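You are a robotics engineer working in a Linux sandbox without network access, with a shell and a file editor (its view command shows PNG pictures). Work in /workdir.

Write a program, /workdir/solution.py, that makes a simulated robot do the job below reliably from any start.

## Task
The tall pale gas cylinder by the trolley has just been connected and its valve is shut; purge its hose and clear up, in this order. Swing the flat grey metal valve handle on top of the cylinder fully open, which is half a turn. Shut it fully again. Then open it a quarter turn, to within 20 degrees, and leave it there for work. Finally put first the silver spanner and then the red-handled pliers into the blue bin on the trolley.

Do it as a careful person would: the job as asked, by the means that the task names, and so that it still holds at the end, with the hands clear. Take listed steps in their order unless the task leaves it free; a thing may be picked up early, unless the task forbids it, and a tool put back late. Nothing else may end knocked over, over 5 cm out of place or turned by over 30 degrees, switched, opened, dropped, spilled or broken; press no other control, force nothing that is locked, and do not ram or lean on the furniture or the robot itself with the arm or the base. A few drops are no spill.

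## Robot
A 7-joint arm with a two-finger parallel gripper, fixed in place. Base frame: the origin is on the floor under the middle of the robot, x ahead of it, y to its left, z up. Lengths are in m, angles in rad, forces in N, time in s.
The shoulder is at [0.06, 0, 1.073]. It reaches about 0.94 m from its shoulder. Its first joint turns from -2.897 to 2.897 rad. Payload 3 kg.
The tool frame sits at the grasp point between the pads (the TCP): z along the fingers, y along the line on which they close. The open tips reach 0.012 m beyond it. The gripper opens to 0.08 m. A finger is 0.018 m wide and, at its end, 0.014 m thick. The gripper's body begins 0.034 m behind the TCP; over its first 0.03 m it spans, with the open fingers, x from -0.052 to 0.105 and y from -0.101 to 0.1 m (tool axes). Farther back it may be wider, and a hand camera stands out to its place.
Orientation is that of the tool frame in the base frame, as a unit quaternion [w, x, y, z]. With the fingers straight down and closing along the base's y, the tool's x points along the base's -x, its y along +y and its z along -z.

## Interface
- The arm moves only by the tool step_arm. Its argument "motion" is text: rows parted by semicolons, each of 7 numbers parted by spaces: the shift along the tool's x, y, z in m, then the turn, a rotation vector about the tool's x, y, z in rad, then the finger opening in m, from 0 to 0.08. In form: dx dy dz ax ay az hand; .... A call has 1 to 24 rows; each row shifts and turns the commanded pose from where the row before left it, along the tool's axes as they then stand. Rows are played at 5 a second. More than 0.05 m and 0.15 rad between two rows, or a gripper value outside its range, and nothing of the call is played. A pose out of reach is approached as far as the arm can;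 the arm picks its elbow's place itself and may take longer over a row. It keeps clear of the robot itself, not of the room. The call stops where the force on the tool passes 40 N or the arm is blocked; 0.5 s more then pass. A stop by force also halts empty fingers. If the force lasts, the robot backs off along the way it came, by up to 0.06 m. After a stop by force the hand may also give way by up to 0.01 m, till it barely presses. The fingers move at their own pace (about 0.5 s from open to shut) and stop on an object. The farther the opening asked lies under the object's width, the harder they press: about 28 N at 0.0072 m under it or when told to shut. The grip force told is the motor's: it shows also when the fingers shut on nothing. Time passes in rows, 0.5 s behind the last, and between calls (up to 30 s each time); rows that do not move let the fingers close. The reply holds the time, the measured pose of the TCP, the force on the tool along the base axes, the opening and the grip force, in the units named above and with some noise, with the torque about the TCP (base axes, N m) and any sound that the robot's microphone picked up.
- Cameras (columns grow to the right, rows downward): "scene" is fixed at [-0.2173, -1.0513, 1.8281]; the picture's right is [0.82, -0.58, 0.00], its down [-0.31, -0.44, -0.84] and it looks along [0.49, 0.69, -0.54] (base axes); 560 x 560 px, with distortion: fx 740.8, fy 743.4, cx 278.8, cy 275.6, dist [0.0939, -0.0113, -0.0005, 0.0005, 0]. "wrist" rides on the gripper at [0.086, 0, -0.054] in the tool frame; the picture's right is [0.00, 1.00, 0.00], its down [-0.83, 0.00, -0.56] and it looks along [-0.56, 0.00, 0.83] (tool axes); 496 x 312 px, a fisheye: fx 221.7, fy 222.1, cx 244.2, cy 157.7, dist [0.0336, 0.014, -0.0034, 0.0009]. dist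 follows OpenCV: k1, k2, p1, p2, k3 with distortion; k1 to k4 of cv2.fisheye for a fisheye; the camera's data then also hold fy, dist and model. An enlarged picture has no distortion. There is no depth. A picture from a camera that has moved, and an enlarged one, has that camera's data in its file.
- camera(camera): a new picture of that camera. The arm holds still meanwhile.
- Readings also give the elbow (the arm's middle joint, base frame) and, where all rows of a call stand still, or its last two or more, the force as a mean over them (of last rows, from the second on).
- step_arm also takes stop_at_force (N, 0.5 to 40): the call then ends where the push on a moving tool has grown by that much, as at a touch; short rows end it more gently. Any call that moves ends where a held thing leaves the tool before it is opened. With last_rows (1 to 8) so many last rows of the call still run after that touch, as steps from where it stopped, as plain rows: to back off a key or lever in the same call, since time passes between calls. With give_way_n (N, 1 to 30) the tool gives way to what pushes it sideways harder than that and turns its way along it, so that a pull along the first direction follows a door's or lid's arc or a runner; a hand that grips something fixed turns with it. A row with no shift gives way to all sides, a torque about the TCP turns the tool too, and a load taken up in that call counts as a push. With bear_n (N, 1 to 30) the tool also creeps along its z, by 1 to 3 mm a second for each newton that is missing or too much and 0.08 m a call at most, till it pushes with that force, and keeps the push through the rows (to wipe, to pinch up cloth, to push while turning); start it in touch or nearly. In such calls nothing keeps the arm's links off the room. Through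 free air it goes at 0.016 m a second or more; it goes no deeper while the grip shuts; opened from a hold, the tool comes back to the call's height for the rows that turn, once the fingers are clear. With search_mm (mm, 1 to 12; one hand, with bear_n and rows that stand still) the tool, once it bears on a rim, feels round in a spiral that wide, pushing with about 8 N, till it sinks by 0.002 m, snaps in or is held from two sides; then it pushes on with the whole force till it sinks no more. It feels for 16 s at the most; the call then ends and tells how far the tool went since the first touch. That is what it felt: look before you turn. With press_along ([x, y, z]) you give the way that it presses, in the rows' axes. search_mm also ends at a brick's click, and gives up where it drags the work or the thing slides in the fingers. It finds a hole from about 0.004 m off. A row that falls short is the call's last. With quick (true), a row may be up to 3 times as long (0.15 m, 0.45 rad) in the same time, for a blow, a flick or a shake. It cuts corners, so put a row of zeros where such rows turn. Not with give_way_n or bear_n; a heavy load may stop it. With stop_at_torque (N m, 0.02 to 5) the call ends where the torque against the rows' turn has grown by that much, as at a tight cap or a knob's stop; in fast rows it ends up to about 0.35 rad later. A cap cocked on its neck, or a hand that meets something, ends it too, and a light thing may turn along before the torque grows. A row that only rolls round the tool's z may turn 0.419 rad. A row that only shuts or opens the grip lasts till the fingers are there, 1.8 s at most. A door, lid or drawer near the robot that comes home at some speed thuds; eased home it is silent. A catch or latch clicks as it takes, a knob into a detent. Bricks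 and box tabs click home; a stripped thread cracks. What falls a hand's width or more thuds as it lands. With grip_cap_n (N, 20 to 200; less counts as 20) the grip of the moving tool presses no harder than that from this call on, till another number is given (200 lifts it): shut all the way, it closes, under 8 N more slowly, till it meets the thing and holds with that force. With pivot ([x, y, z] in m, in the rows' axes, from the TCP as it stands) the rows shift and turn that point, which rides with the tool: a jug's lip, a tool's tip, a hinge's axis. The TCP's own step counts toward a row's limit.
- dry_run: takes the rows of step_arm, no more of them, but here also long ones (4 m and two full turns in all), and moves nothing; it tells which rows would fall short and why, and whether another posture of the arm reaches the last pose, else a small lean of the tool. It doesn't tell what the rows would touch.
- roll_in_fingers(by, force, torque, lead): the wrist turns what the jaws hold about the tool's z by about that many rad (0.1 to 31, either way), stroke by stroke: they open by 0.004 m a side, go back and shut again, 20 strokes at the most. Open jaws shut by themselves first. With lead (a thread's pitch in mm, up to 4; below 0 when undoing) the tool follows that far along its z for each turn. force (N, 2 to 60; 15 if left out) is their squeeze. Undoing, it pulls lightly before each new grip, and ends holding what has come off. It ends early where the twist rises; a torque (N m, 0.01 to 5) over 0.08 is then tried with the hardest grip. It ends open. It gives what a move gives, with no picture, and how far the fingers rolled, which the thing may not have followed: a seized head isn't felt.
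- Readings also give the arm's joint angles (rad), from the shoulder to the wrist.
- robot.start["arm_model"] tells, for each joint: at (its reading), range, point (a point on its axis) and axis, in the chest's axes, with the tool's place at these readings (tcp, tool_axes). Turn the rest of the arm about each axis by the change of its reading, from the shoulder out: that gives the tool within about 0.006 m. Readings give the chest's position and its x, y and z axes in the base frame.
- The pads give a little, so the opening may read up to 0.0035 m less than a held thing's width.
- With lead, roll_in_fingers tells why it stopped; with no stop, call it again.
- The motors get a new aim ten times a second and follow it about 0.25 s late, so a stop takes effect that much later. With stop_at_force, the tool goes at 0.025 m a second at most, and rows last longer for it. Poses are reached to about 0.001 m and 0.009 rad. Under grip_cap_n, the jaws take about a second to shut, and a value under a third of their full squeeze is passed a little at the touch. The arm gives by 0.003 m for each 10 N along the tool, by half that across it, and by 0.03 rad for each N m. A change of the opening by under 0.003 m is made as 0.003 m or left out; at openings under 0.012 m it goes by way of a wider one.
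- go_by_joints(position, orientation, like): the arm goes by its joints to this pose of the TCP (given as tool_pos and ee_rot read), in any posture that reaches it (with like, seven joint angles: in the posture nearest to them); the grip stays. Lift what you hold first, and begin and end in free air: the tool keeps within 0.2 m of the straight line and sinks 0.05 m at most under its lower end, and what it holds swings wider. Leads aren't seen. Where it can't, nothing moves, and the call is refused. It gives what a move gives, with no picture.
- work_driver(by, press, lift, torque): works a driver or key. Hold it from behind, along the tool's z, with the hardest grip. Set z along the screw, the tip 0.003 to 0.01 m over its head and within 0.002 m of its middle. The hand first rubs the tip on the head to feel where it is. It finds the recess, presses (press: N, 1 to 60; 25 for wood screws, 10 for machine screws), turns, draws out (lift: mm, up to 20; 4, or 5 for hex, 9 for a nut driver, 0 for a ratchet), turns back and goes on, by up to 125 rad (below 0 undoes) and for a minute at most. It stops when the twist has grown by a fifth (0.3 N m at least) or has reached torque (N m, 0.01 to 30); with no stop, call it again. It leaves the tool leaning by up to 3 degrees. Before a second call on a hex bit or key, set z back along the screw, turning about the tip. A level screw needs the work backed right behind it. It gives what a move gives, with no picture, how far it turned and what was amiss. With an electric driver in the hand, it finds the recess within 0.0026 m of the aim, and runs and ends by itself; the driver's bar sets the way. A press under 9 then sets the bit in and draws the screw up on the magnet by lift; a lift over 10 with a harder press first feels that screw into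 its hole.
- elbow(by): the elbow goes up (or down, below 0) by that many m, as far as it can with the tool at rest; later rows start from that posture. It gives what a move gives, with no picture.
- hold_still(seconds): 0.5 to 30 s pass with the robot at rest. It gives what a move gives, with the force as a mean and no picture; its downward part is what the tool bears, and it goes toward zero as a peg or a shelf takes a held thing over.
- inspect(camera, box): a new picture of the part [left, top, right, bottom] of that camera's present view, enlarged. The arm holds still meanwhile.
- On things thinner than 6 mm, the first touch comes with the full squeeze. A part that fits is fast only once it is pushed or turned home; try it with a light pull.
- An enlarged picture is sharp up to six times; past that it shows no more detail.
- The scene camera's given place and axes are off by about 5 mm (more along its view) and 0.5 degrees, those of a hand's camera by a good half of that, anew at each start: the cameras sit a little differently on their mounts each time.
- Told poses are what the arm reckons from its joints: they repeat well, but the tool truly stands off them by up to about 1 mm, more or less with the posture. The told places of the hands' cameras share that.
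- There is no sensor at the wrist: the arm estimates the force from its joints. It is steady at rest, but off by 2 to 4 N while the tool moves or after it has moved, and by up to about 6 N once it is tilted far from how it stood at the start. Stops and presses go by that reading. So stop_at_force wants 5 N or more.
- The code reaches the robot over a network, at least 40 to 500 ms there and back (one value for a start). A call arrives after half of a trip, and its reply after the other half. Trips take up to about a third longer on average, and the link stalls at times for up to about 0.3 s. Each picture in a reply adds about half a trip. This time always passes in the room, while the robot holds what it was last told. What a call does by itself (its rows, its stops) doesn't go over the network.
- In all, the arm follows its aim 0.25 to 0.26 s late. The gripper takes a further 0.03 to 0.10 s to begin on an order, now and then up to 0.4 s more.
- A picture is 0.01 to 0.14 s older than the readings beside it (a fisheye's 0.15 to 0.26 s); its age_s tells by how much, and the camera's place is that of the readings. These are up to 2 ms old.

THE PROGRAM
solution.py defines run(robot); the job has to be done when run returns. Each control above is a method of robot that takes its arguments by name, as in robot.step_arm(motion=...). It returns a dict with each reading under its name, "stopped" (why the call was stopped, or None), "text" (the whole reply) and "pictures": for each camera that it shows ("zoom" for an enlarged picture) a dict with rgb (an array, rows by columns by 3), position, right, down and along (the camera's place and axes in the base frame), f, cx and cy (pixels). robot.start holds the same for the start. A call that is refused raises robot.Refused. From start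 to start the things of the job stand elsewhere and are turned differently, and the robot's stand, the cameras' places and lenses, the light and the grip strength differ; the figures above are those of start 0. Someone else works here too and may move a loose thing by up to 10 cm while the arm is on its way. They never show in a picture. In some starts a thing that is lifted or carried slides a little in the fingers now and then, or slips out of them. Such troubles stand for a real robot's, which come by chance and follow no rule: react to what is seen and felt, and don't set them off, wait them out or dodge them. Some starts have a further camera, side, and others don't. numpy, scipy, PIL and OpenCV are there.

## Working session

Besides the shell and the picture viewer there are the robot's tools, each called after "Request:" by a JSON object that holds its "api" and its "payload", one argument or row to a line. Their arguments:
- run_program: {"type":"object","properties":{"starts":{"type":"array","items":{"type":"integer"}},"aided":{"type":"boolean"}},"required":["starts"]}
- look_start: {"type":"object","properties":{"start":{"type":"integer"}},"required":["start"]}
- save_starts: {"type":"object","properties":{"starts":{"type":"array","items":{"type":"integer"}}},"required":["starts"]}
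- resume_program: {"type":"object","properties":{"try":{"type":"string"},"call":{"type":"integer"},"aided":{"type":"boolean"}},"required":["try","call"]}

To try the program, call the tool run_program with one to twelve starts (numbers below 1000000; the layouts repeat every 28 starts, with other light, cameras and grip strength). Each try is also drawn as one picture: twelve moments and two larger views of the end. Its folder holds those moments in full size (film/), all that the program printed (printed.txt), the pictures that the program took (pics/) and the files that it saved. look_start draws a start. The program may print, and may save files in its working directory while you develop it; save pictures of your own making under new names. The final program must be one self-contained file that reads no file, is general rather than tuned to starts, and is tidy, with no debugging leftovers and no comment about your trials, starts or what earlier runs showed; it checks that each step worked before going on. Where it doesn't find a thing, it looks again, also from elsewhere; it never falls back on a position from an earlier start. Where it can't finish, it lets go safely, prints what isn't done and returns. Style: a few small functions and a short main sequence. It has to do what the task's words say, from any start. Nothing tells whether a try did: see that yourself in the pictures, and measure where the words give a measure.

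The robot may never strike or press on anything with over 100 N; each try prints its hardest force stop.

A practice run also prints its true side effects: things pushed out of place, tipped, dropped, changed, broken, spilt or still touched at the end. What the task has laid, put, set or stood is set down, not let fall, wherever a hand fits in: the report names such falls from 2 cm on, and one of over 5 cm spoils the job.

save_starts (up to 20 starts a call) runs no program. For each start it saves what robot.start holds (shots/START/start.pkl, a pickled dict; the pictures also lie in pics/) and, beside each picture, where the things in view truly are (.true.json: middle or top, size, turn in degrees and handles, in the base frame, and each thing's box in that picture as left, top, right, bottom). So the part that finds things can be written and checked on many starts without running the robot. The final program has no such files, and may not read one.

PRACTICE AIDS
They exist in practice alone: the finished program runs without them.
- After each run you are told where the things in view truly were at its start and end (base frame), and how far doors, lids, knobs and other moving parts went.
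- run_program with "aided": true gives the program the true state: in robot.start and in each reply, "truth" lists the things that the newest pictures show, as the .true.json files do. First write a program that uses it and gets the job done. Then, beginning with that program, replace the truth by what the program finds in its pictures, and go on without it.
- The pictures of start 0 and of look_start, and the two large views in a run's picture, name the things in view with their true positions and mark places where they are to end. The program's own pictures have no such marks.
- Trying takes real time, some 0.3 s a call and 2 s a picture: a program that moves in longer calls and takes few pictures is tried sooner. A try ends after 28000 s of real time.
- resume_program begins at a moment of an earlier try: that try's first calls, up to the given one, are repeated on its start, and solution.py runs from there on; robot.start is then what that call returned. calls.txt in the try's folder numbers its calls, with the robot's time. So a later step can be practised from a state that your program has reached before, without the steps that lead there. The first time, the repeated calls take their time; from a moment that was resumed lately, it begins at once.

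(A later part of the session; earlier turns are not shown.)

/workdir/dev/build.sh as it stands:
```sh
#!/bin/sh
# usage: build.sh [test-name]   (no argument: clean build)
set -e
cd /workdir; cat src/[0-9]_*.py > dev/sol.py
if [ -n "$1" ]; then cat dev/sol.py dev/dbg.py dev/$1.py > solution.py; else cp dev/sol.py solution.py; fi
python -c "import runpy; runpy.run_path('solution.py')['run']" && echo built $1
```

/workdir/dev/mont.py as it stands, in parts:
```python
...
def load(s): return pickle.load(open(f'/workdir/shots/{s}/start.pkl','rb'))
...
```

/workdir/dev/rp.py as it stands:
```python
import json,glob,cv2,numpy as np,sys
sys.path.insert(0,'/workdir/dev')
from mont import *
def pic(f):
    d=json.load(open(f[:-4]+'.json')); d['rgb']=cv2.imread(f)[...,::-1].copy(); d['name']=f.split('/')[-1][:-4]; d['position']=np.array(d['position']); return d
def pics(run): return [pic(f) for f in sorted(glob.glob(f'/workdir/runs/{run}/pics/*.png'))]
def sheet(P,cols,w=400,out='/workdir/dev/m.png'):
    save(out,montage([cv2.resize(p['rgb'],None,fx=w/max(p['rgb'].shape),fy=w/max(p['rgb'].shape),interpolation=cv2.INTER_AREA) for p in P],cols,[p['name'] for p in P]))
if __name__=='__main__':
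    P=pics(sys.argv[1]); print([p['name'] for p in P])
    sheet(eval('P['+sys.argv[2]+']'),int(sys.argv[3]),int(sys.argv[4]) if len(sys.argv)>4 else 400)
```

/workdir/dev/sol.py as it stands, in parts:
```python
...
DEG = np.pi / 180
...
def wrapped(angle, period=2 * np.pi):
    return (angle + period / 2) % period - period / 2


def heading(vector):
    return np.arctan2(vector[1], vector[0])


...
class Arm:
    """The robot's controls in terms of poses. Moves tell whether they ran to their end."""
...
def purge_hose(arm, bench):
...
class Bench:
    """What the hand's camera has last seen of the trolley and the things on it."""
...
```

Request:
{"api": "run_program", "payload": {
  "starts": [100,101,102,103,104,105,106,107,108,109,110,111]
}}

```text
start 100: the program ran to its end; ended at 537 s after 295 calls; force stops 0; side effects: none; picture: runs/039_start100/film.png
truly, at the start (base frame, m): gas cylinder valve middle [0.703, -0.42, 1.391], turned to 0.0 degrees (shut 0.0, open 180.0); spanner middle [0.594, 0.069, 0.853], turned -18.0 degrees; parts bin middle [0.244, 0.274, 0.911], turned -2.0 degrees; pliers middle [0.435, -0.006, 0.857], turned -37.0 degrees
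truly, at the end (base frame, m): gas cylinder valve middle [0.703, -0.42, 1.391], turned to 90.0 degrees (shut 0.0, open 180.0); spanner middle [0.249, 0.342, 0.909], turned -1.0 degrees; parts bin middle [0.247, 0.274, 0.911], turned -2.0 degrees; pliers middle [0.244, 0.245, 0.908], turned 2.0 degrees
truly, parts that move: gas cylinder valve turns from 0 (shut) to 180 (open) degrees: 0 at the start, 0 to 180 on the way, 90 at the end

start 101: the program ran to its end; ended at 534 s after 264 calls; force stops 0; side effects: none; picture: runs/039_start101/film.png
truly, at the start (base frame, m): gas cylinder valve middle [0.668, -0.456, 1.391], turned to 0.0 degrees (shut 0.0, open 180.0); spanner middle [0.687, 0.159, 0.853], turned -65.0 degrees; parts bin middle [0.477, 0.496, 0.911], turned -3.0 degrees; pliers middle [0.451, 0.136, 0.857], turned -60.0 degrees
truly, at the end (base frame, m): gas cylinder valve middle [0.668, -0.456, 1.391], turned to 90.0 degrees (shut 0.0, open 180.0); spanner middle [0.481, 0.562, 0.909], turned 178.0 degrees; parts bin middle [0.477, 0.496, 0.911], turned -3.0 degrees; pliers middle [0.478, 0.487, 0.91], turned 177.0 degrees
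truly, parts that move: gas cylinder valve turns from 0 (shut) to 180 (open) degrees: 0 at the start, 0 to 180 on the way, 90 at the end

start 102: the program ran to its end; ended at 508 s after 275 calls; force stops 0; side effects: none; picture: runs/039_start102/film.png
truly, at the start (base frame, m): gas cylinder valve middle [0.703, -0.42, 1.391], turned to 0.0 degrees (shut 0.0, open 180.0); spanner middle [0.591, 0.187, 0.853], turned -52.0 degrees; parts bin middle [0.285, 0.383, 0.911], turned -155.0 degrees; pliers middle [0.474, 0.115, 0.857], turned -39.0 degrees
truly, at the end (base frame, m): gas cylinder valve middle [0.703, -0.42, 1.391], turned to 89.5 degrees (shut 0.0, open 180.0); spanner middle [0.322, 0.328, 0.909], turned 25.0 degrees; parts bin middle [0.294, 0.386, 0.911], turned -154.0 degrees; pliers middle [0.289, 0.392, 0.909], turned 27.0 degrees
truly, parts that move: gas cylinder valve turns from 0 (shut) to 180 (open) degrees: 0 at the start, 0 to 180 on the way, 89.5 at the end

start 103: the program ran to its end; ended at 424 s after 252 calls; force stops 0; side effects: none; picture: runs/039_start103/film.png
truly, at the start (base frame, m): gas cylinder valve middle [0.703, -0.42, 1.391], turned to 0.0 degrees (shut 0.0, open 180.0); spanner middle [0.629, 0.307, 0.853], turned -68.0 degrees; parts bin middle [0.489, 0.551, 0.911], turned 160.0 degrees; pliers middle [0.551, 0.198, 0.857], turned 135.0 degrees
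truly, at the end (base frame, m): gas cylinder valve middle [0.703, -0.42, 1.391], turned to 89.8 degrees (shut 0.0, open 180.0); spanner middle [0.465, 0.487, 0.909], turned -19.0 degrees; parts bin middle [0.489, 0.551, 0.911], turned 160.0 degrees; pliers middle [0.487, 0.561, 0.913], turned -19.0 degrees
truly, parts that move: gas cylinder valve turns from 0 (shut) to 180 (open) degrees: 0 at the start, 0 to 180 on the way, 89.8 at the end

start 104: the program ran to its end; ended at 699 s after 379 calls; force stops 0; side effects: none; picture: runs/039_start104/film.png
truly, at the start (base frame, m): gas cylinder valve middle [0.668, -0.456, 1.391], turned to 0.0 degrees (shut 0.0, open 180.0); spanner middle [0.53, 0.15, 0.853], turned 9.0 degrees; parts bin middle [0.338, 0.356, 0.911], turned 48.0 degrees; pliers middle [0.505, -0.051, 0.857], turned -60.0 degrees
truly, at the end (base frame, m): gas cylinder valve middle [0.668, -0.456, 1.391], turned to 89.6 degrees (shut 0.0, open 180.0); spanner middle [0.289, 0.403, 0.909], turned 49.0 degrees; parts bin middle [0.341, 0.358, 0.911], turned 49.0 degrees; pliers middle [0.36, 0.339, 0.909], turned 49.0 degrees
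truly, parts that move: gas cylinder valve turns from 0 (shut) to 180 (open) degrees: 0 at the start, 0 to 180 on the way, 89.6 at the end

start 105: the program ran to its end; ended at 517 s after 274 calls; force stops 0; side effects: none; picture: runs/039_start105/film.png
truly, at the start (base frame, m): gas cylinder valve middle [0.668, -0.456, 1.391], turned to 0.0 degrees (shut 0.0, open 180.0); spanner middle [0.693, 0.219, 0.853], turned -42.0 degrees; parts bin middle [0.571, 0.503, 0.911], turned -26.0 degrees; pliers middle [0.519, 0.129, 0.857], turned -53.0 degrees
truly, at the end (base frame, m): gas cylinder valve middle [0.668, -0.456, 1.391], turned to 89.5 degrees (shut 0.0, open 180.0); spanner middle [0.603, 0.564, 0.909], turned 155.0 degrees; parts bin middle [0.571, 0.503, 0.911], turned -27.0 degrees; pliers middle [0.569, 0.494, 0.909], turned 154.0 degrees
truly, parts that move: gas cylinder valve turns from 0 (shut) to 180 (open) degrees: 0 at the start, 0 to 180 on the way, 89.5 at the end

start 106: the program ran to its end; ended at 315 s after 175 calls; force stops 11, the hardest at 40 N; side effects: none; picture: runs/039_start106/film.png
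truly, at the start (base frame, m): gas cylinder valve middle [0.1, -0.844, 1.391], turned to 0.0 degrees (shut 0.0, open 180.0); spanner middle [0.292, -0.39, 0.853], turned 62.0 degrees; parts bin middle [0.62, -0.119, 0.911], turned 68.0 degrees; pliers middle [0.44, -0.371, 0.857], turned 88.0 degrees
truly, at the end (base frame, m): gas cylinder valve middle [0.1, -0.844, 1.391], turned to 29.8 degrees (shut 0.0, open 180.0); spanner middle [0.292, -0.39, 0.853], turned 62.0 degrees; parts bin middle [0.62, -0.119, 0.911], turned 68.0 degrees; pliers middle [0.44, -0.371, 0.857], turned 88.0 degrees
truly, parts that move: gas cylinder valve turns from 0 (shut) to 180 (open) degrees: 0 at the start, 0 to 180 on the way, 29.8 at the end
Not done: purging the hose, putting the spanner away, putting the pliers away (the valve stays 30 degrees open).

start 107: the program ran to its end; ended at 494 s after 273 calls; force stops 0; side effects: none; picture: runs/039_start107/film.png
truly, at the start (base frame, m): gas cylinder valve middle [0.526, -0.456, 1.391], turned to 0.0 degrees (shut 0.0, open 180.0); spanner middle [0.373, 0.228, 0.853], turned 163.0 degrees; parts bin middle [0.161, 0.325, 0.911], turned -134.0 degrees; pliers middle [0.368, 0.092, 0.857], turned 134.0 degrees
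truly, at the end (base frame, m): gas cylinder valve middle [0.526, -0.456, 1.391], turned to 89.9 degrees (shut 0.0, open 180.0); spanner middle [0.208, 0.279, 0.909], turned 46.0 degrees; parts bin middle [0.162, 0.327, 0.911], turned -135.0 degrees; pliers middle [0.155, 0.331, 0.909], turned 46.0 degrees
truly, parts that move: gas cylinder valve turns from 0 (shut) to 180 (open) degrees: 0 at the start, 0 to 180 on the way, 89.9 at the end

start 108: the program ran to its end; ended at 481 s after 259 calls; force stops 2, the hardest at 40 N; side effects: none; picture: runs/039_start108/film.png
truly, at the start (base frame, m): gas cylinder valve middle [0.15, -0.844, 1.391], turned to 0.0 degrees (shut 0.0, open 180.0); spanner middle [0.493, -0.187, 0.853], turned 48.0 degrees; parts bin middle [0.48, 0.041, 0.911], turned 123.0 degrees; pliers middle [0.465, -0.362, 0.857], turned 4.0 degrees
truly, at the end (base frame, m): gas cylinder valve middle [0.15, -0.844, 1.391], turned to 89.9 degrees (shut 0.0, open 180.0); spanner middle [0.425, 0.006, 0.909], turned -55.0 degrees; parts bin middle [0.48, 0.041, 0.911], turned 123.0 degrees; pliers middle [0.486, 0.047, 0.909], turned -56.0 degrees
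truly, parts that move: gas cylinder valve turns from 0 (shut) to 180 (open) degrees: 0 at the start, 0 to 180 on the way, 89.9 at the end

start 109: the program ran to its end; ended at 427 s after 231 calls; force stops 0; side effects: none; picture: runs/039_start109/film.png
truly, at the start (base frame, m): gas cylinder valve middle [0.844, 0.2, 1.391], turned to 0.0 degrees (shut 0.0, open 180.0); spanner middle [0.384, 0.361, 0.853], turned -4.0 degrees; parts bin middle [-0.006, 0.414, 0.911], turned 79.0 degrees; pliers middle [0.205, 0.346, 0.857], turned -121.0 degrees
truly, at the end (base frame, m): gas cylinder valve middle [0.844, 0.2, 1.391], turned to 90.2 degrees (shut 0.0, open 180.0); spanner middle [-0.074, 0.428, 0.909], turned 78.0 degrees; parts bin middle [-0.006, 0.415, 0.911], turned 79.0 degrees; pliers middle [0.019, 0.408, 0.909], turned 79.0 degrees
truly, parts that move: gas cylinder valve turns from 0 (shut) to 180 (open) degrees: 0 at the start, 0 to 180 on the way, 90.2 at the end

start 110: the program ran to its end; ended at 575 s after 288 calls; force stops 0; side effects: none; picture: runs/039_start110/film.png
truly, at the start (base frame, m): gas cylinder valve middle [0.703, -0.42, 1.391], turned to 0.0 degrees (shut 0.0, open 180.0); spanner middle [0.65, 0.192, 0.853], turned 155.0 degrees; parts bin middle [0.532, 0.421, 0.911], turned -121.0 degrees; pliers middle [0.534, 0.182, 0.857], turned 135.0 degrees
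truly, at the end (base frame, m): gas cylinder valve middle [0.703, -0.42, 1.391], turned to 89.5 degrees (shut 0.0, open 180.0); spanner middle [0.592, 0.39, 0.909], turned 59.0 degrees; parts bin middle [0.534, 0.424, 0.911], turned -120.0 degrees; pliers middle [0.526, 0.427, 0.909], turned 60.0 degrees
truly, parts that move: gas cylinder valve turns from 0 (shut) to 180 (open) degrees: 0 at the start, 0 to 180 on the way, 89.5 at the end

start 111: the program ran to its end; ended at 706 s after 356 calls; force stops 3, the hardest at 40 N; side effects: none; picture: runs/039_start111/film.png
truly, at the start (base frame, m): gas cylinder valve middle [0.1, -0.844, 1.391], turned to 0.0 degrees (shut 0.0, open 180.0); spanner middle [0.605, -0.424, 0.853], turned -111.0 degrees; parts bin middle [0.609, -0.074, 0.911], turned -30.0 degrees; pliers middle [0.444, -0.359, 0.857], turned 91.0 degrees
truly, at the end (base frame, m): gas cylinder valve middle [0.1, -0.844, 1.391], turned to 88.4 degrees (shut 0.0, open 180.0); spanner middle [0.643, -0.017, 0.909], turned 151.0 degrees; parts bin middle [0.609, -0.074, 0.911], turned -30.0 degrees; pliers middle [0.606, -0.083, 0.909], turned 151.0 degrees
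truly, parts that move: gas cylinder valve turns from 0 (shut) to 180 (open) degrees: 0 at the start, 0 to 180 on the way, 88.4 at the end
```

```bash
cd /workdir/dev; grep -vE "inspect|hold_still" ../runs/039_start106/calls.txt | sed -n '50,80p' | cut -c1-150; python - <<'E'
from rp import *
P=pics('039_start106'); print([p['name'] for p in P])
Z=[p for p in P if 'zoom' in p['name']]
sheet([Z[i] for i in (1,2,3,5,17,18,19,-1)],4,400)
E
```

```text
79 141.0 s step_arm
82 144.5 s step_arm
83 146.6 s step_arm
84 148.4 s step_arm
85 151.4 s step_arm
88 154.8 s step_arm
89 156.9 s step_arm
90 158.4 s step_arm
91 160.8 s step_arm
94 164.0 s step_arm
95 166.1 s step_arm
96 167.5 s step_arm
97 169.6 s step_arm
100 173.2 s step_arm
101 174.3 s step_arm
102 176.2 s step_arm
103 179.0 s step_arm
104 181.4 s step_arm
107 185.5 s step_arm
108 187.6 s step_arm
109 190.4 s step_arm
110 193.0 s step_arm
113 197.1 s step_arm
114 199.2 s step_arm
115 202.0 s step_arm
116 204.3 s step_arm
119 208.4 s step_arm
120 210.5 s step_arm
121 213.3 s step_arm
122 215.8 s step_arm
125 220.2 s step_arm
['000_scene', '000_side', '000_wrist', '002_wrist', '006_zoom', '008_zoom', '013_zoom', '017_zoom', '019_zoom', '031_zoom', '039_zoom', '047_zoom', '056_zoom', '065_zoom', '073_zoom', '080_zoom', '088_zoom', '095_zoom', '102_zoom', '109_zoom', '116_zoom', '123_zoom', '132_zoom', '139_zoom', '146_zoom', '153_zoom', '160_zoom', '167_zoom', '173_zoom', '180_zoom', '187_zoom', '194_zoom', '201_zoom', '208_zoom']
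```

View /workdir/dev/m.png

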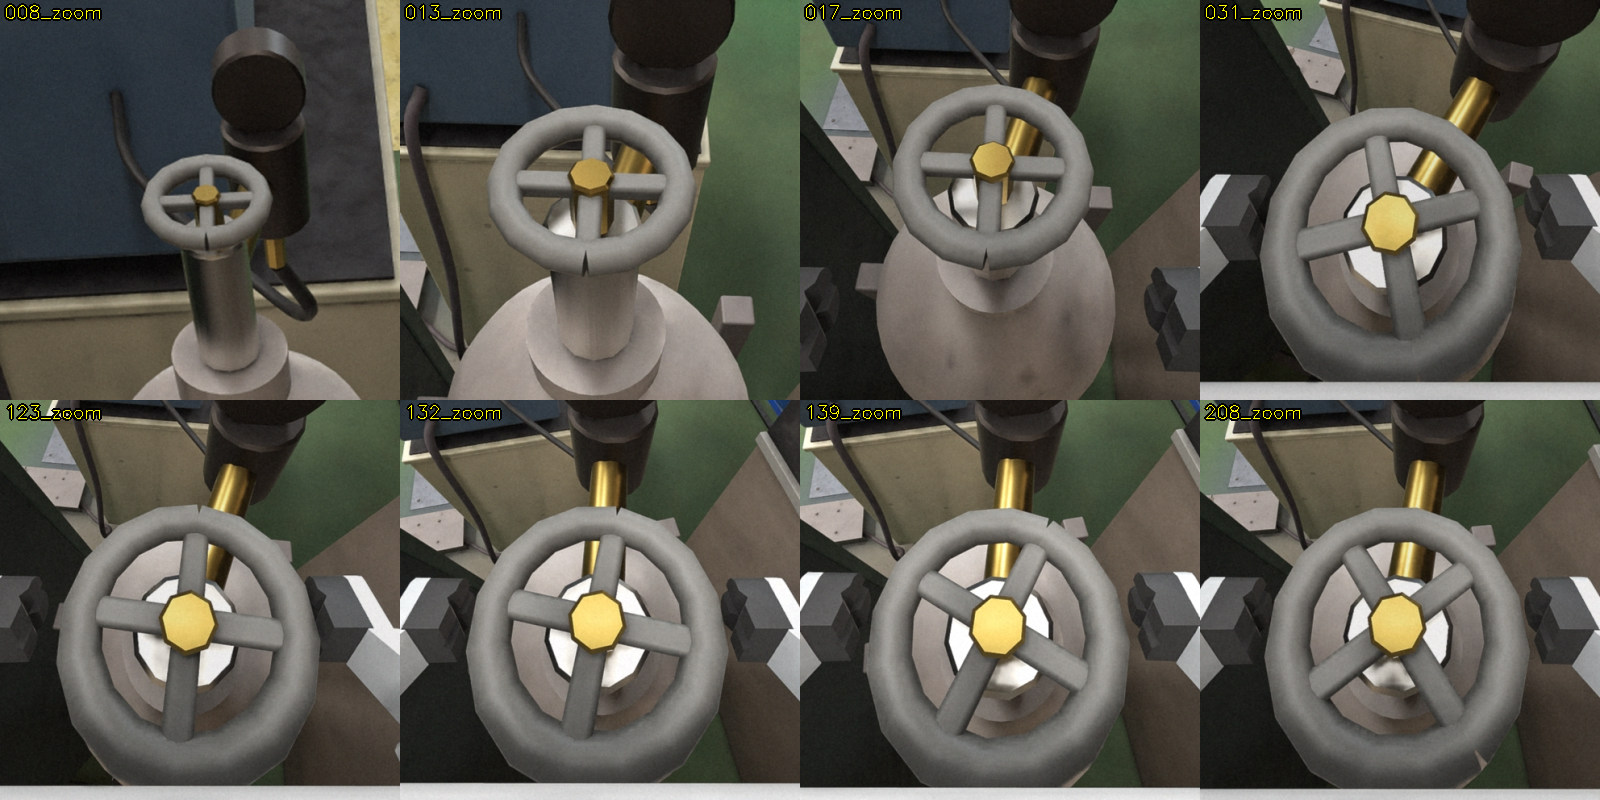

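View /workdir/runs/039_start106/film.png

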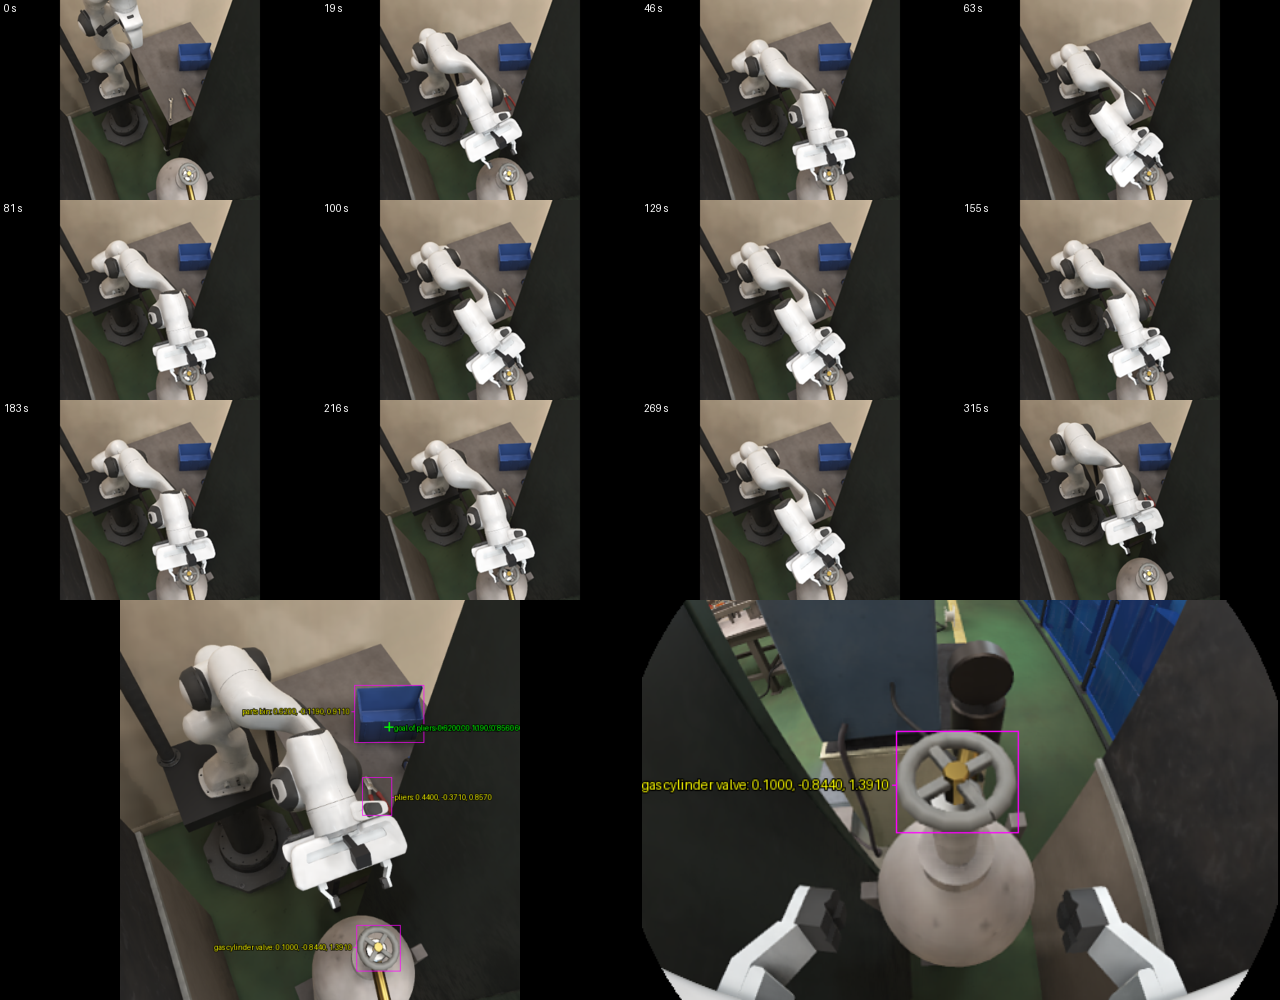

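```bash
cd /workdir/dev; cp ../solution.py sol_v1_clean.py; cat > t6.py <<'E'
@debug
def run(robot):
    arm = Arm(robot); bench = Bench(arm)
    try: purge_hose(arm, bench)
    except Failed as e: print('Not done', e)
E
./build.sh t6; cat > q2.py <<'E'
import pickle,sys,numpy as np
from sol import *
np.set_printoptions(precision=1,suppress=True,linewidth=200)
run=sys.argv[1]; a,b=map(int,sys.argv[2:4]); c=None
for n,k,r in pickle.load(open(f'/workdir/runs/{run}/log.pkl','rb')):
    for t in r.get('truth',[]):
        if 'valve' in t['name']: c=np.array(t['centre']); now=t['now']
    if a<=n<=b and k=='step_arm':
        A=Rotation.from_quat(np.roll(r['ee_rot'],-1)).as_matrix()
        print(n,r['t'],(np.array(r['tool_pos'])-c)@A*1000,'sw %.1f ti %.1f ro %.1f'%(wrapped(heading(A[:,2])-heading(c-[.06,0,0]))/DEG,-np.arcsin(A[2,2])/DEG,np.arcsin(A[2,1])/DEG),r['wrist_force']@A,r['grip_width'],' '.join('%.2f'%j for j in r['joint angles']),now,(r.get('stopped') or '')[8:50])
E
```

```text
built t6
```

Request:
{"api": "run_program", "payload": {
  "starts": [106],
  "aided": true
}}

```text
start 106: the program ran to its end; ended at 331 s after 186 calls; force stops 7, the hardest at 40 N; side effects: none; picture: runs/040_start106/film.png
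truly, at the start (base frame, m): gas cylinder valve middle [0.1, -0.844, 1.391], turned to 0.0 degrees (shut 0.0, open 180.0); spanner middle [0.292, -0.39, 0.853], turned 62.0 degrees; parts bin middle [0.62, -0.119, 0.911], turned 68.0 degrees; pliers middle [0.44, -0.371, 0.857], turned 88.0 degrees
truly, at the end (base frame, m): gas cylinder valve middle [0.1, -0.844, 1.391], turned to 88.4 degrees (shut 0.0, open 180.0); spanner middle [0.292, -0.39, 0.853], turned 62.0 degrees; parts bin middle [0.62, -0.119, 0.911], turned 68.0 degrees; pliers middle [0.44, -0.371, 0.857], turned 88.0 degrees
truly, parts that move: gas cylinder valve turns from 0 (shut) to 180 (open) degrees: 0 at the start, 0 to 180 on the way, 88.4 at the end
stop! 57 stopped in row 1: the force on the tool passed its limit at 40 N (the  [0.1012, -0.8439, 1.3933] [-1.1, 5.9, 0.8]; stop! 93 stopped in row 6: the force on the tool passed its limit at 40 N (the  [0.0979, -0.8436, 1.3916] [2.3, 0.7, 0.5]; stop! 105 stopped in row 6: the force on the tool passed its limit at 40 N (the  [0.1029, -0.8436, 1.3913] [-0.8, 1.3, 0.1]; stop! 112 stopped in row 1: the force on the tool passed its limit at 40 N (the  [0.1001, -0.8436, 1.3944] [0.7, -0.6, 0.1]; stop! 118 stopped in row 5: the force on the tool passed its limit at 40 N (the  [0.0992, -0.8437, 1.3928] [2.3, 1.5, 0.5]; stop! 154 stopped in row 4: the force on the tool passed its limit at 40 N (the  [0.0991, -0.8442, 1.3916] [0.4, -1.0, -0.8]; stop! 166 stopped in row 5: the force on the tool passed its limit at 40 N (the  [0.1008, -0.8434, 1.3928] [1.9, 0.2, -0.2]; purge_hose ! #186
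```

```bash
cd /workdir; ls; wc -l src/*.py; cat dev/build.sh; cat dev/q2.py; cd dev; python q2.py 040_start106 40 125
```

```text
dev
pics
runs
shots
solution.py
src
start0
  132 src/1_head.py
  309 src/2_vision.py
  153 src/3_arm.py
  134 src/4_valve.py
  263 src/5_bench.py
  170 src/6_tools.py
   26 src/7_main.py
 1187 total
#!/bin/sh
# usage: build.sh [test-name]   (no argument: clean build)
set -e
cd /workdir; cat src/[0-9]_*.py > dev/sol.py
if [ -n "$1" ]; then cat dev/sol.py dev/dbg.py dev/$1.py > solution.py; else cp dev/sol.py solution.py; fi
python -c "import runpy; runpy.run_path('solution.py')['run']" && echo built $1
import pickle,sys,numpy as np
from sol import *
np.set_printoptions(precision=1,suppress=True,linewidth=200)
run=sys.argv[1]; a,b=map(int,sys.argv[2:4]); c=None
for n,k,r in pickle.load(open(f'/workdir/runs/{run}/log.pkl','rb')):
    for t in r.get('truth',[]):
        if 'valve' in t['name']: c=np.array(t['centre']); now=t['now']
    if a<=n<=b and k=='step_arm':
        A=Rotation.from_quat(np.roll(r['ee_rot'],-1)).as_matrix()
        print(n,r['t'],(np.array(r['tool_pos'])-c)@A*1000,'sw %.1f ti %.1f ro %.1f'%(wrapped(heading(A[:,2])-heading(c-[.06,0,0]))/DEG,-np.arcsin(A[2,2])/DEG,np.arcsin(A[2,1])/DEG),r['wrist_force']@A,r['grip_width'],' '.join('%.2f'%j for j in r['joint angles']),now,(r.get('stopped') or '')[8:50])
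40 73.3 [-0.1 -0.1 -2.6] sw 13.9 ti 25.0 ro 0.3 [-2.9 -5.4 -7.1] 0.0709 -1.69 0.60 0.25 0.89 0.23 0.57 -3.55 115.8 
41 76.2 [-0.1 -0.2 -2.6] sw 14.1 ti 25.0 ro 0.2 [ 0.1 -1.1 -0.7] 0.0799 -1.69 0.60 0.25 0.89 0.23 0.57 -3.56 116.0 
44 80.6 [ 2.3 -0.6 -1. ] sw -14.4 ti 25.0 ro -0.2 [ 0.9 -1.3 -0.4] 0.0799 -1.35 0.62 -0.27 0.85 -0.21 0.59 -2.73 115.8 
45 82.5 [ 2.6 -0.3 -1.2] sw -14.4 ti 25.0 ro -0.2 [ 1.  -0.9 -0.5] 0.0718 -1.35 0.62 -0.27 0.85 -0.21 0.59 -2.74 115.8 
46 85.6 [ 2.7 -0.3 -1.2] sw 14.0 ti 25.1 ro -0.1 [ 5.8 -0.8  5.3] 0.0718 -1.68 0.62 0.25 0.85 0.22 0.58 -3.54 144.2 
47 88.0 [ 2.6 -0.3 -1. ] sw 14.2 ti 24.9 ro -0.0 [-0.1 -1.   0.2] 0.0799 -1.68 0.62 0.25 0.85 0.22 0.59 -3.54 144.4 
50 92.2 [ 0.6  0.6 -3.5] sw -14.4 ti 25.0 ro 0.1 [ 0.5 -1.2  0.8] 0.0799 -1.35 0.60 -0.27 0.89 -0.23 0.57 -2.73 144.4 
51 94.3 [ 0.5 -0.2 -3.4] sw -14.8 ti 25.0 ro -0.0 [-2.3 -0.1 -3.3] 0.0715 -1.34 0.60 -0.27 0.89 -0.23 0.58 -2.72 144.4 
52 97.5 [ 0.5 -0.4 -3.2] sw 14.5 ti 25.3 ro 0.2 [ -5.   -6.2 -11.4] 0.0715 -1.70 0.61 0.26 0.88 0.22 0.59 -3.55 173.7 
53 100.3 [ 0.5 -0.5 -3.3] sw 14.7 ti 25.3 ro 0.0 [ 0.9 -2.   1.1] 0.0799 -1.70 0.60 0.27 0.88 0.22 0.59 -3.56 173.8 
56 104.5 [ 2.2 -2.1 -1.1] sw -4.4 ti 25.0 ro 0.1 [-1.9  0.3 -7.1] 0.0799 -1.47 0.59 -0.08 0.91 -0.08 0.52 -3.01 166.5 
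57 105.6 [ 2.  -1.2 -1.1] sw -4.2 ti 24.9 ro -0.1 [-1.7  1.3 -5.7] 0.0799 -1.47 0.59 -0.08 0.91 -0.07 0.51 -3.01 166.6 in row 1: the force on the tool passed its
58 107.6 [ 2.  -0.1 -1. ] sw -4.2 ti 25.0 ro -0.0 [-1.2  2.  -1.8] 0.0715 -1.47 0.59 -0.08 0.91 -0.07 0.51 -3.01 166.4 
59 109.3 [ 2.  -0.1 -1. ] sw 4.2 ti 24.9 ro -0.0 [ 3.  -0.1  3.4] 0.0715 -1.58 0.58 0.09 0.91 0.07 0.51 -3.27 174.9 
60 111.4 [ 1.4 -0.1 -2.4] sw 4.2 ti 24.9 ro -0.0 [ 0.4 -1.7  0.8] 0.0799 -1.58 0.58 0.09 0.93 0.07 0.51 -3.27 175.0 
63 115.5 [ 1.1  0.4 -1.8] sw -3.9 ti 24.9 ro -0.1 [ 0.7 -2.3 -1.9] 0.0799 -1.48 0.58 -0.07 0.93 -0.07 0.51 -3.02 173.7 
64 117.6 [ 0.9 -0.4 -1.6] sw -4.0 ti 25.2 ro 0.1 [ 1.8 -3.3 -1.1] 0.07 -1.48 0.58 -0.07 0.92 -0.07 0.51 -3.02 173.7 
65 119.0 [ 1.  -0.4 -1.5] sw 2.3 ti 24.7 ro -0.0 [ 2.  -5.  -0.7] 0.07 -1.56 0.58 0.05 0.93 0.04 0.50 -3.21 180.0 
66 122.5 [ 1.9 -0.5 -2. ] sw 3.9 ti 24.9 ro -0.0 [ 0.1 -1.6  1.1] 0.0799 -1.58 0.58 0.08 0.92 0.06 0.51 -3.25 180.0 
69 125.8 [ 0.5  1.4 -1.8] sw -3.1 ti 25.0 ro -0.0 [-1.1  0.2 -3.6] 0.0799 -1.49 0.57 -0.05 0.93 -0.06 0.50 -3.05 179.1 
70 127.9 [ 0.1 -0.3 -1.6] sw -3.2 ti 25.0 ro 0.1 [-1.1 -2.9 -1.8] 0.0686 -1.49 0.57 -0.06 0.93 -0.06 0.50 -3.04 179.3 
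71 129.5 [ 0.5 -0.3 -1.5] sw 0.4 ti 25.1 ro -0.1 [-1.8 -4.3 -4.6] 0.0695 -1.53 0.57 0.02 0.93 0.00 0.50 -3.15 180.0 
72 131.9 [ 0.5 -0.3 -1.5] sw 0.7 ti 25.2 ro -0.1 [-0.4 -1.7  0.8] 0.0799 -1.54 0.57 0.02 0.93 0.00 0.50 -3.16 180.0 
75 135.6 [ 2.2 -0.7 -0.9] sw 16.9 ti 24.8 ro -0.1 [ 0.1 -0.3  1.4] 0.0799 -1.72 0.63 0.31 0.84 0.24 0.61 -3.60 179.8 
76 137.8 [ 2.  -0.3 -0.7] sw 16.8 ti 24.8 ro -0.2 [ 0.4 -0.7  2. ] 0.0718 -1.72 0.63 0.30 0.84 0.24 0.61 -3.60 179.7 
77 140.9 [ 2.1 -0.5 -1. ] sw -14.2 ti 24.9 ro -0.2 [ 5.  -0.8  5.4] 0.0718 -1.36 0.62 -0.25 0.86 -0.23 0.58 -2.73 148.6 
78 143.3 [ 2.  -0.4 -0.9] sw -14.4 ti 24.9 ro -0.2 [ 0.1 -2.6  0.4] 0.0799 -1.36 0.62 -0.25 0.86 -0.23 0.58 -2.73 148.5 
81 147.5 [-0.3 -3.4 -1.4] sw 14.0 ti 25.2 ro 0.3 [1.1 0.3 0.7] 0.0799 -1.70 0.60 0.27 0.89 0.20 0.57 -3.54 148.5 
82 149.6 [-0.4 -0.3 -1.6] sw 13.6 ti 25.1 ro 0.3 [2.6 2.  3.3] 0.0716 -1.70 0.60 0.27 0.89 0.20 0.57 -3.53 147.9 
83 152.6 [-0.2 -0.5 -1.9] sw -13.7 ti 25.5 ro 0.1 [-6.5  5.9 -4.9] 0.0715 -1.37 0.61 -0.23 0.88 -0.23 0.58 -2.75 120.6 
84 155.1 [-0.2 -0.4 -1.9] sw -13.9 ti 25.4 ro 0.0 [-2.   0.4 -0.9] 0.0799 -1.37 0.60 -0.23 0.88 -0.23 0.58 -2.74 120.5 
87 159.2 [ 3.5  1.2 -1.8] sw 14.0 ti 24.6 ro 0.4 [ 1.2 -2.5 -2.6] 0.0799 -1.70 0.62 0.28 0.85 0.19 0.58 -3.53 124.5 
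88 161.4 [ 3.5 -0.5 -1.8] sw 14.0 ti 24.6 ro 0.2 [ 0.8 -3.4 -0.7] 0.0686 -1.70 0.62 0.28 0.86 0.19 0.58 -3.54 124.0 
89 164.4 [ 3.3 -0.5 -2.3] sw -13.6 ti 24.6 ro -0.2 [ 1.8 -2.5 -2.6] 0.0686 -1.38 0.61 -0.23 0.86 -0.23 0.57 -2.74 96.8 
90 166.9 [ 3.3 -0.5 -2.3] sw -13.7 ti 24.6 ro -0.2 [-0.7 -0.7  0.7] 0.0799 -1.37 0.61 -0.23 0.87 -0.23 0.57 -2.74 96.7 
93 171.1 [ 0.3  2.  -0.8] sw 4.1 ti 25.0 ro 0.0 [ 0.3 -2.4 -0.6] 0.0799 -1.59 0.58 0.10 0.92 0.05 0.51 -3.26 101.0 in row 6: the force on the tool passed its
94 173.1 [ 0.4 -0.4 -0.7] sw 4.2 ti 25.0 ro -0.1 [-0.3 -3.5  1.5] 0.0716 -1.59 0.58 0.10 0.92 0.05 0.51 -3.26 100.7 
95 175.3 [ 0.4 -0.4 -0.8] sw -11.3 ti 25.2 ro -0.1 [-0.   0.3  0.2] 0.0716 -1.40 0.60 -0.18 0.89 -0.20 0.56 -2.80 85.2 
96 177.4 [ 0.8 -1.6 -0.9] sw -11.3 ti 25.2 ro -0.1 [-0.2 -1.   0.8] 0.0799 -1.40 0.60 -0.18 0.88 -0.20 0.56 -2.80 85.2 
99 182.4 [ 2.1 -1.6 -1.6] sw 12.6 ti 24.7 ro 0.3 [-1.1 -1.3 -6.3] 0.0799 -1.69 0.61 0.26 0.88 0.17 0.56 -3.49 86.7 
100 184.5 [ 2.1 -0.2 -1.9] sw 12.4 ti 24.6 ro 0.3 [ 4.1  0.4 -2.8] 0.0688 -1.69 0.61 0.26 0.89 0.17 0.55 -3.50 86.3 
101 187.1 [ 2.  -0.3 -2.1] sw -12.8 ti 25.3 ro -0.1 [ 5.2  3.  -1.6] 0.0686 -1.39 0.61 -0.20 0.86 -0.22 0.58 -2.77 61.8 
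102 190.4 [ 3.3 -0.5 -2.8] sw -13.0 ti 25.3 ro 0.1 [ 0.1 -1.4  1. ] 0.0799 -1.39 0.61 -0.20 0.86 -0.22 0.59 -2.77 61.7 
105 194.6 [ 0.3 -2.9 -0.1] sw 4.7 ti 25.0 ro 0.1 [-0.5  0.6 -1.3] 0.0799 -1.59 0.58 0.12 0.92 0.04 0.51 -3.27 62.1 in row 6: the force on the tool passed its
106 196.8 [ 0.3 -0.2 -0.5] sw 4.3 ti 25.0 ro 0.2 [-0.7  2.8 -1.4] 0.0718 -1.59 0.58 0.11 0.92 0.04 0.51 -3.26 61.9 
107 199.1 [ 0.3 -0.3 -0.7] sw -13.6 ti 25.3 ro 0.1 [-2.7  3.2 -6.3] 0.0718 -1.38 0.61 -0.21 0.86 -0.24 0.58 -2.75 43.9 
108 201.4 [ 0.3 -0.3 -0.7] sw -13.7 ti 25.3 ro 0.1 [ 0.7 -2.1 -0.8] 0.0799 -1.38 0.61 -0.22 0.86 -0.24 0.58 -2.75 43.8 
111 205.3 [ 3.   1.3 -1.7] sw 9.0 ti 24.7 ro 0.1 [-0.8 -0.8 -2.8] 0.0799 -1.65 0.60 0.20 0.89 0.12 0.53 -3.40 50.7 
112 206.4 [ 2.9 -0.2 -1.8] sw 9.1 ti 24.7 ro 0.2 [ 0.4 -0.6  0.6] 0.0706 -1.65 0.60 0.20 0.90 0.12 0.53 -3.40 49.2 in row 1: the force on the tool passed its
113 208.3 [ 2.7 -0.2 -1.6] sw 9.1 ti 24.9 ro 0.2 [ 1.3 -0.1  0.8] 0.0688 -1.65 0.60 0.20 0.90 0.12 0.54 -3.40 49.1 
114 210.5 [ 2.7 -0.2 -1.7] sw -9.2 ti 24.8 ro 0.2 [ 2.9 -0.9 -0.7] 0.0688 -1.43 0.59 -0.14 0.90 -0.18 0.54 -2.86 30.8 
115 212.7 [ 1.7  0.  -1.8] sw -9.1 ti 24.7 ro 0.2 [ 0.2 -0.8 -2.2] 0.0797 -1.43 0.59 -0.14 0.91 -0.18 0.53 -2.86 30.7 
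118 216.5 [ 1.5  0.8 -1.1] sw 2.5 ti 24.9 ro -0.2 [-0.1 -2.4 -1.4] 0.0797 -1.57 0.58 0.08 0.93 0.01 0.50 -3.20 31.7 in row 5: the force on the tool passed its
119 218.7 [ 1.1 -0.3 -1.2] sw 2.6 ti 25.0 ro -0.3 [-0.2 -3.  -0.4] 0.0711 -1.57 0.58 0.08 0.93 0.01 0.50 -3.20 31.8 
120 220.7 [ 1.2 -0.3 -1.3] sw -11.7 ti 24.8 ro -0.2 [ 1.1 -0.6 -0.2] 0.0711 -1.40 0.60 -0.19 0.89 -0.22 0.55 -2.78 17.7 
121 222.8 [ 1.2 -0.4 -1.3] sw -12.1 ti 24.9 ro 0.3 [0.7 0.5 1.3] 0.0799 -1.40 0.60 -0.19 0.89 -0.22 0.56 -2.79 17.7 
124 226.5 [ 1.7 -0.9 -1.6] sw 5.1 ti 25.1 ro 0.1 [-0.5 -2.2  0.5] 0.0799 -1.61 0.58 0.13 0.92 0.05 0.52 -3.28 17.8 
125 228.6 [ 1.4 -0.3 -1.3] sw 5.0 ti 25.1 ro 0.0 [-1.2  0.4 -2.5] 0.0713 -1.61 0.59 0.13 0.92 0.05 0.52 -3.28 17.6 
```

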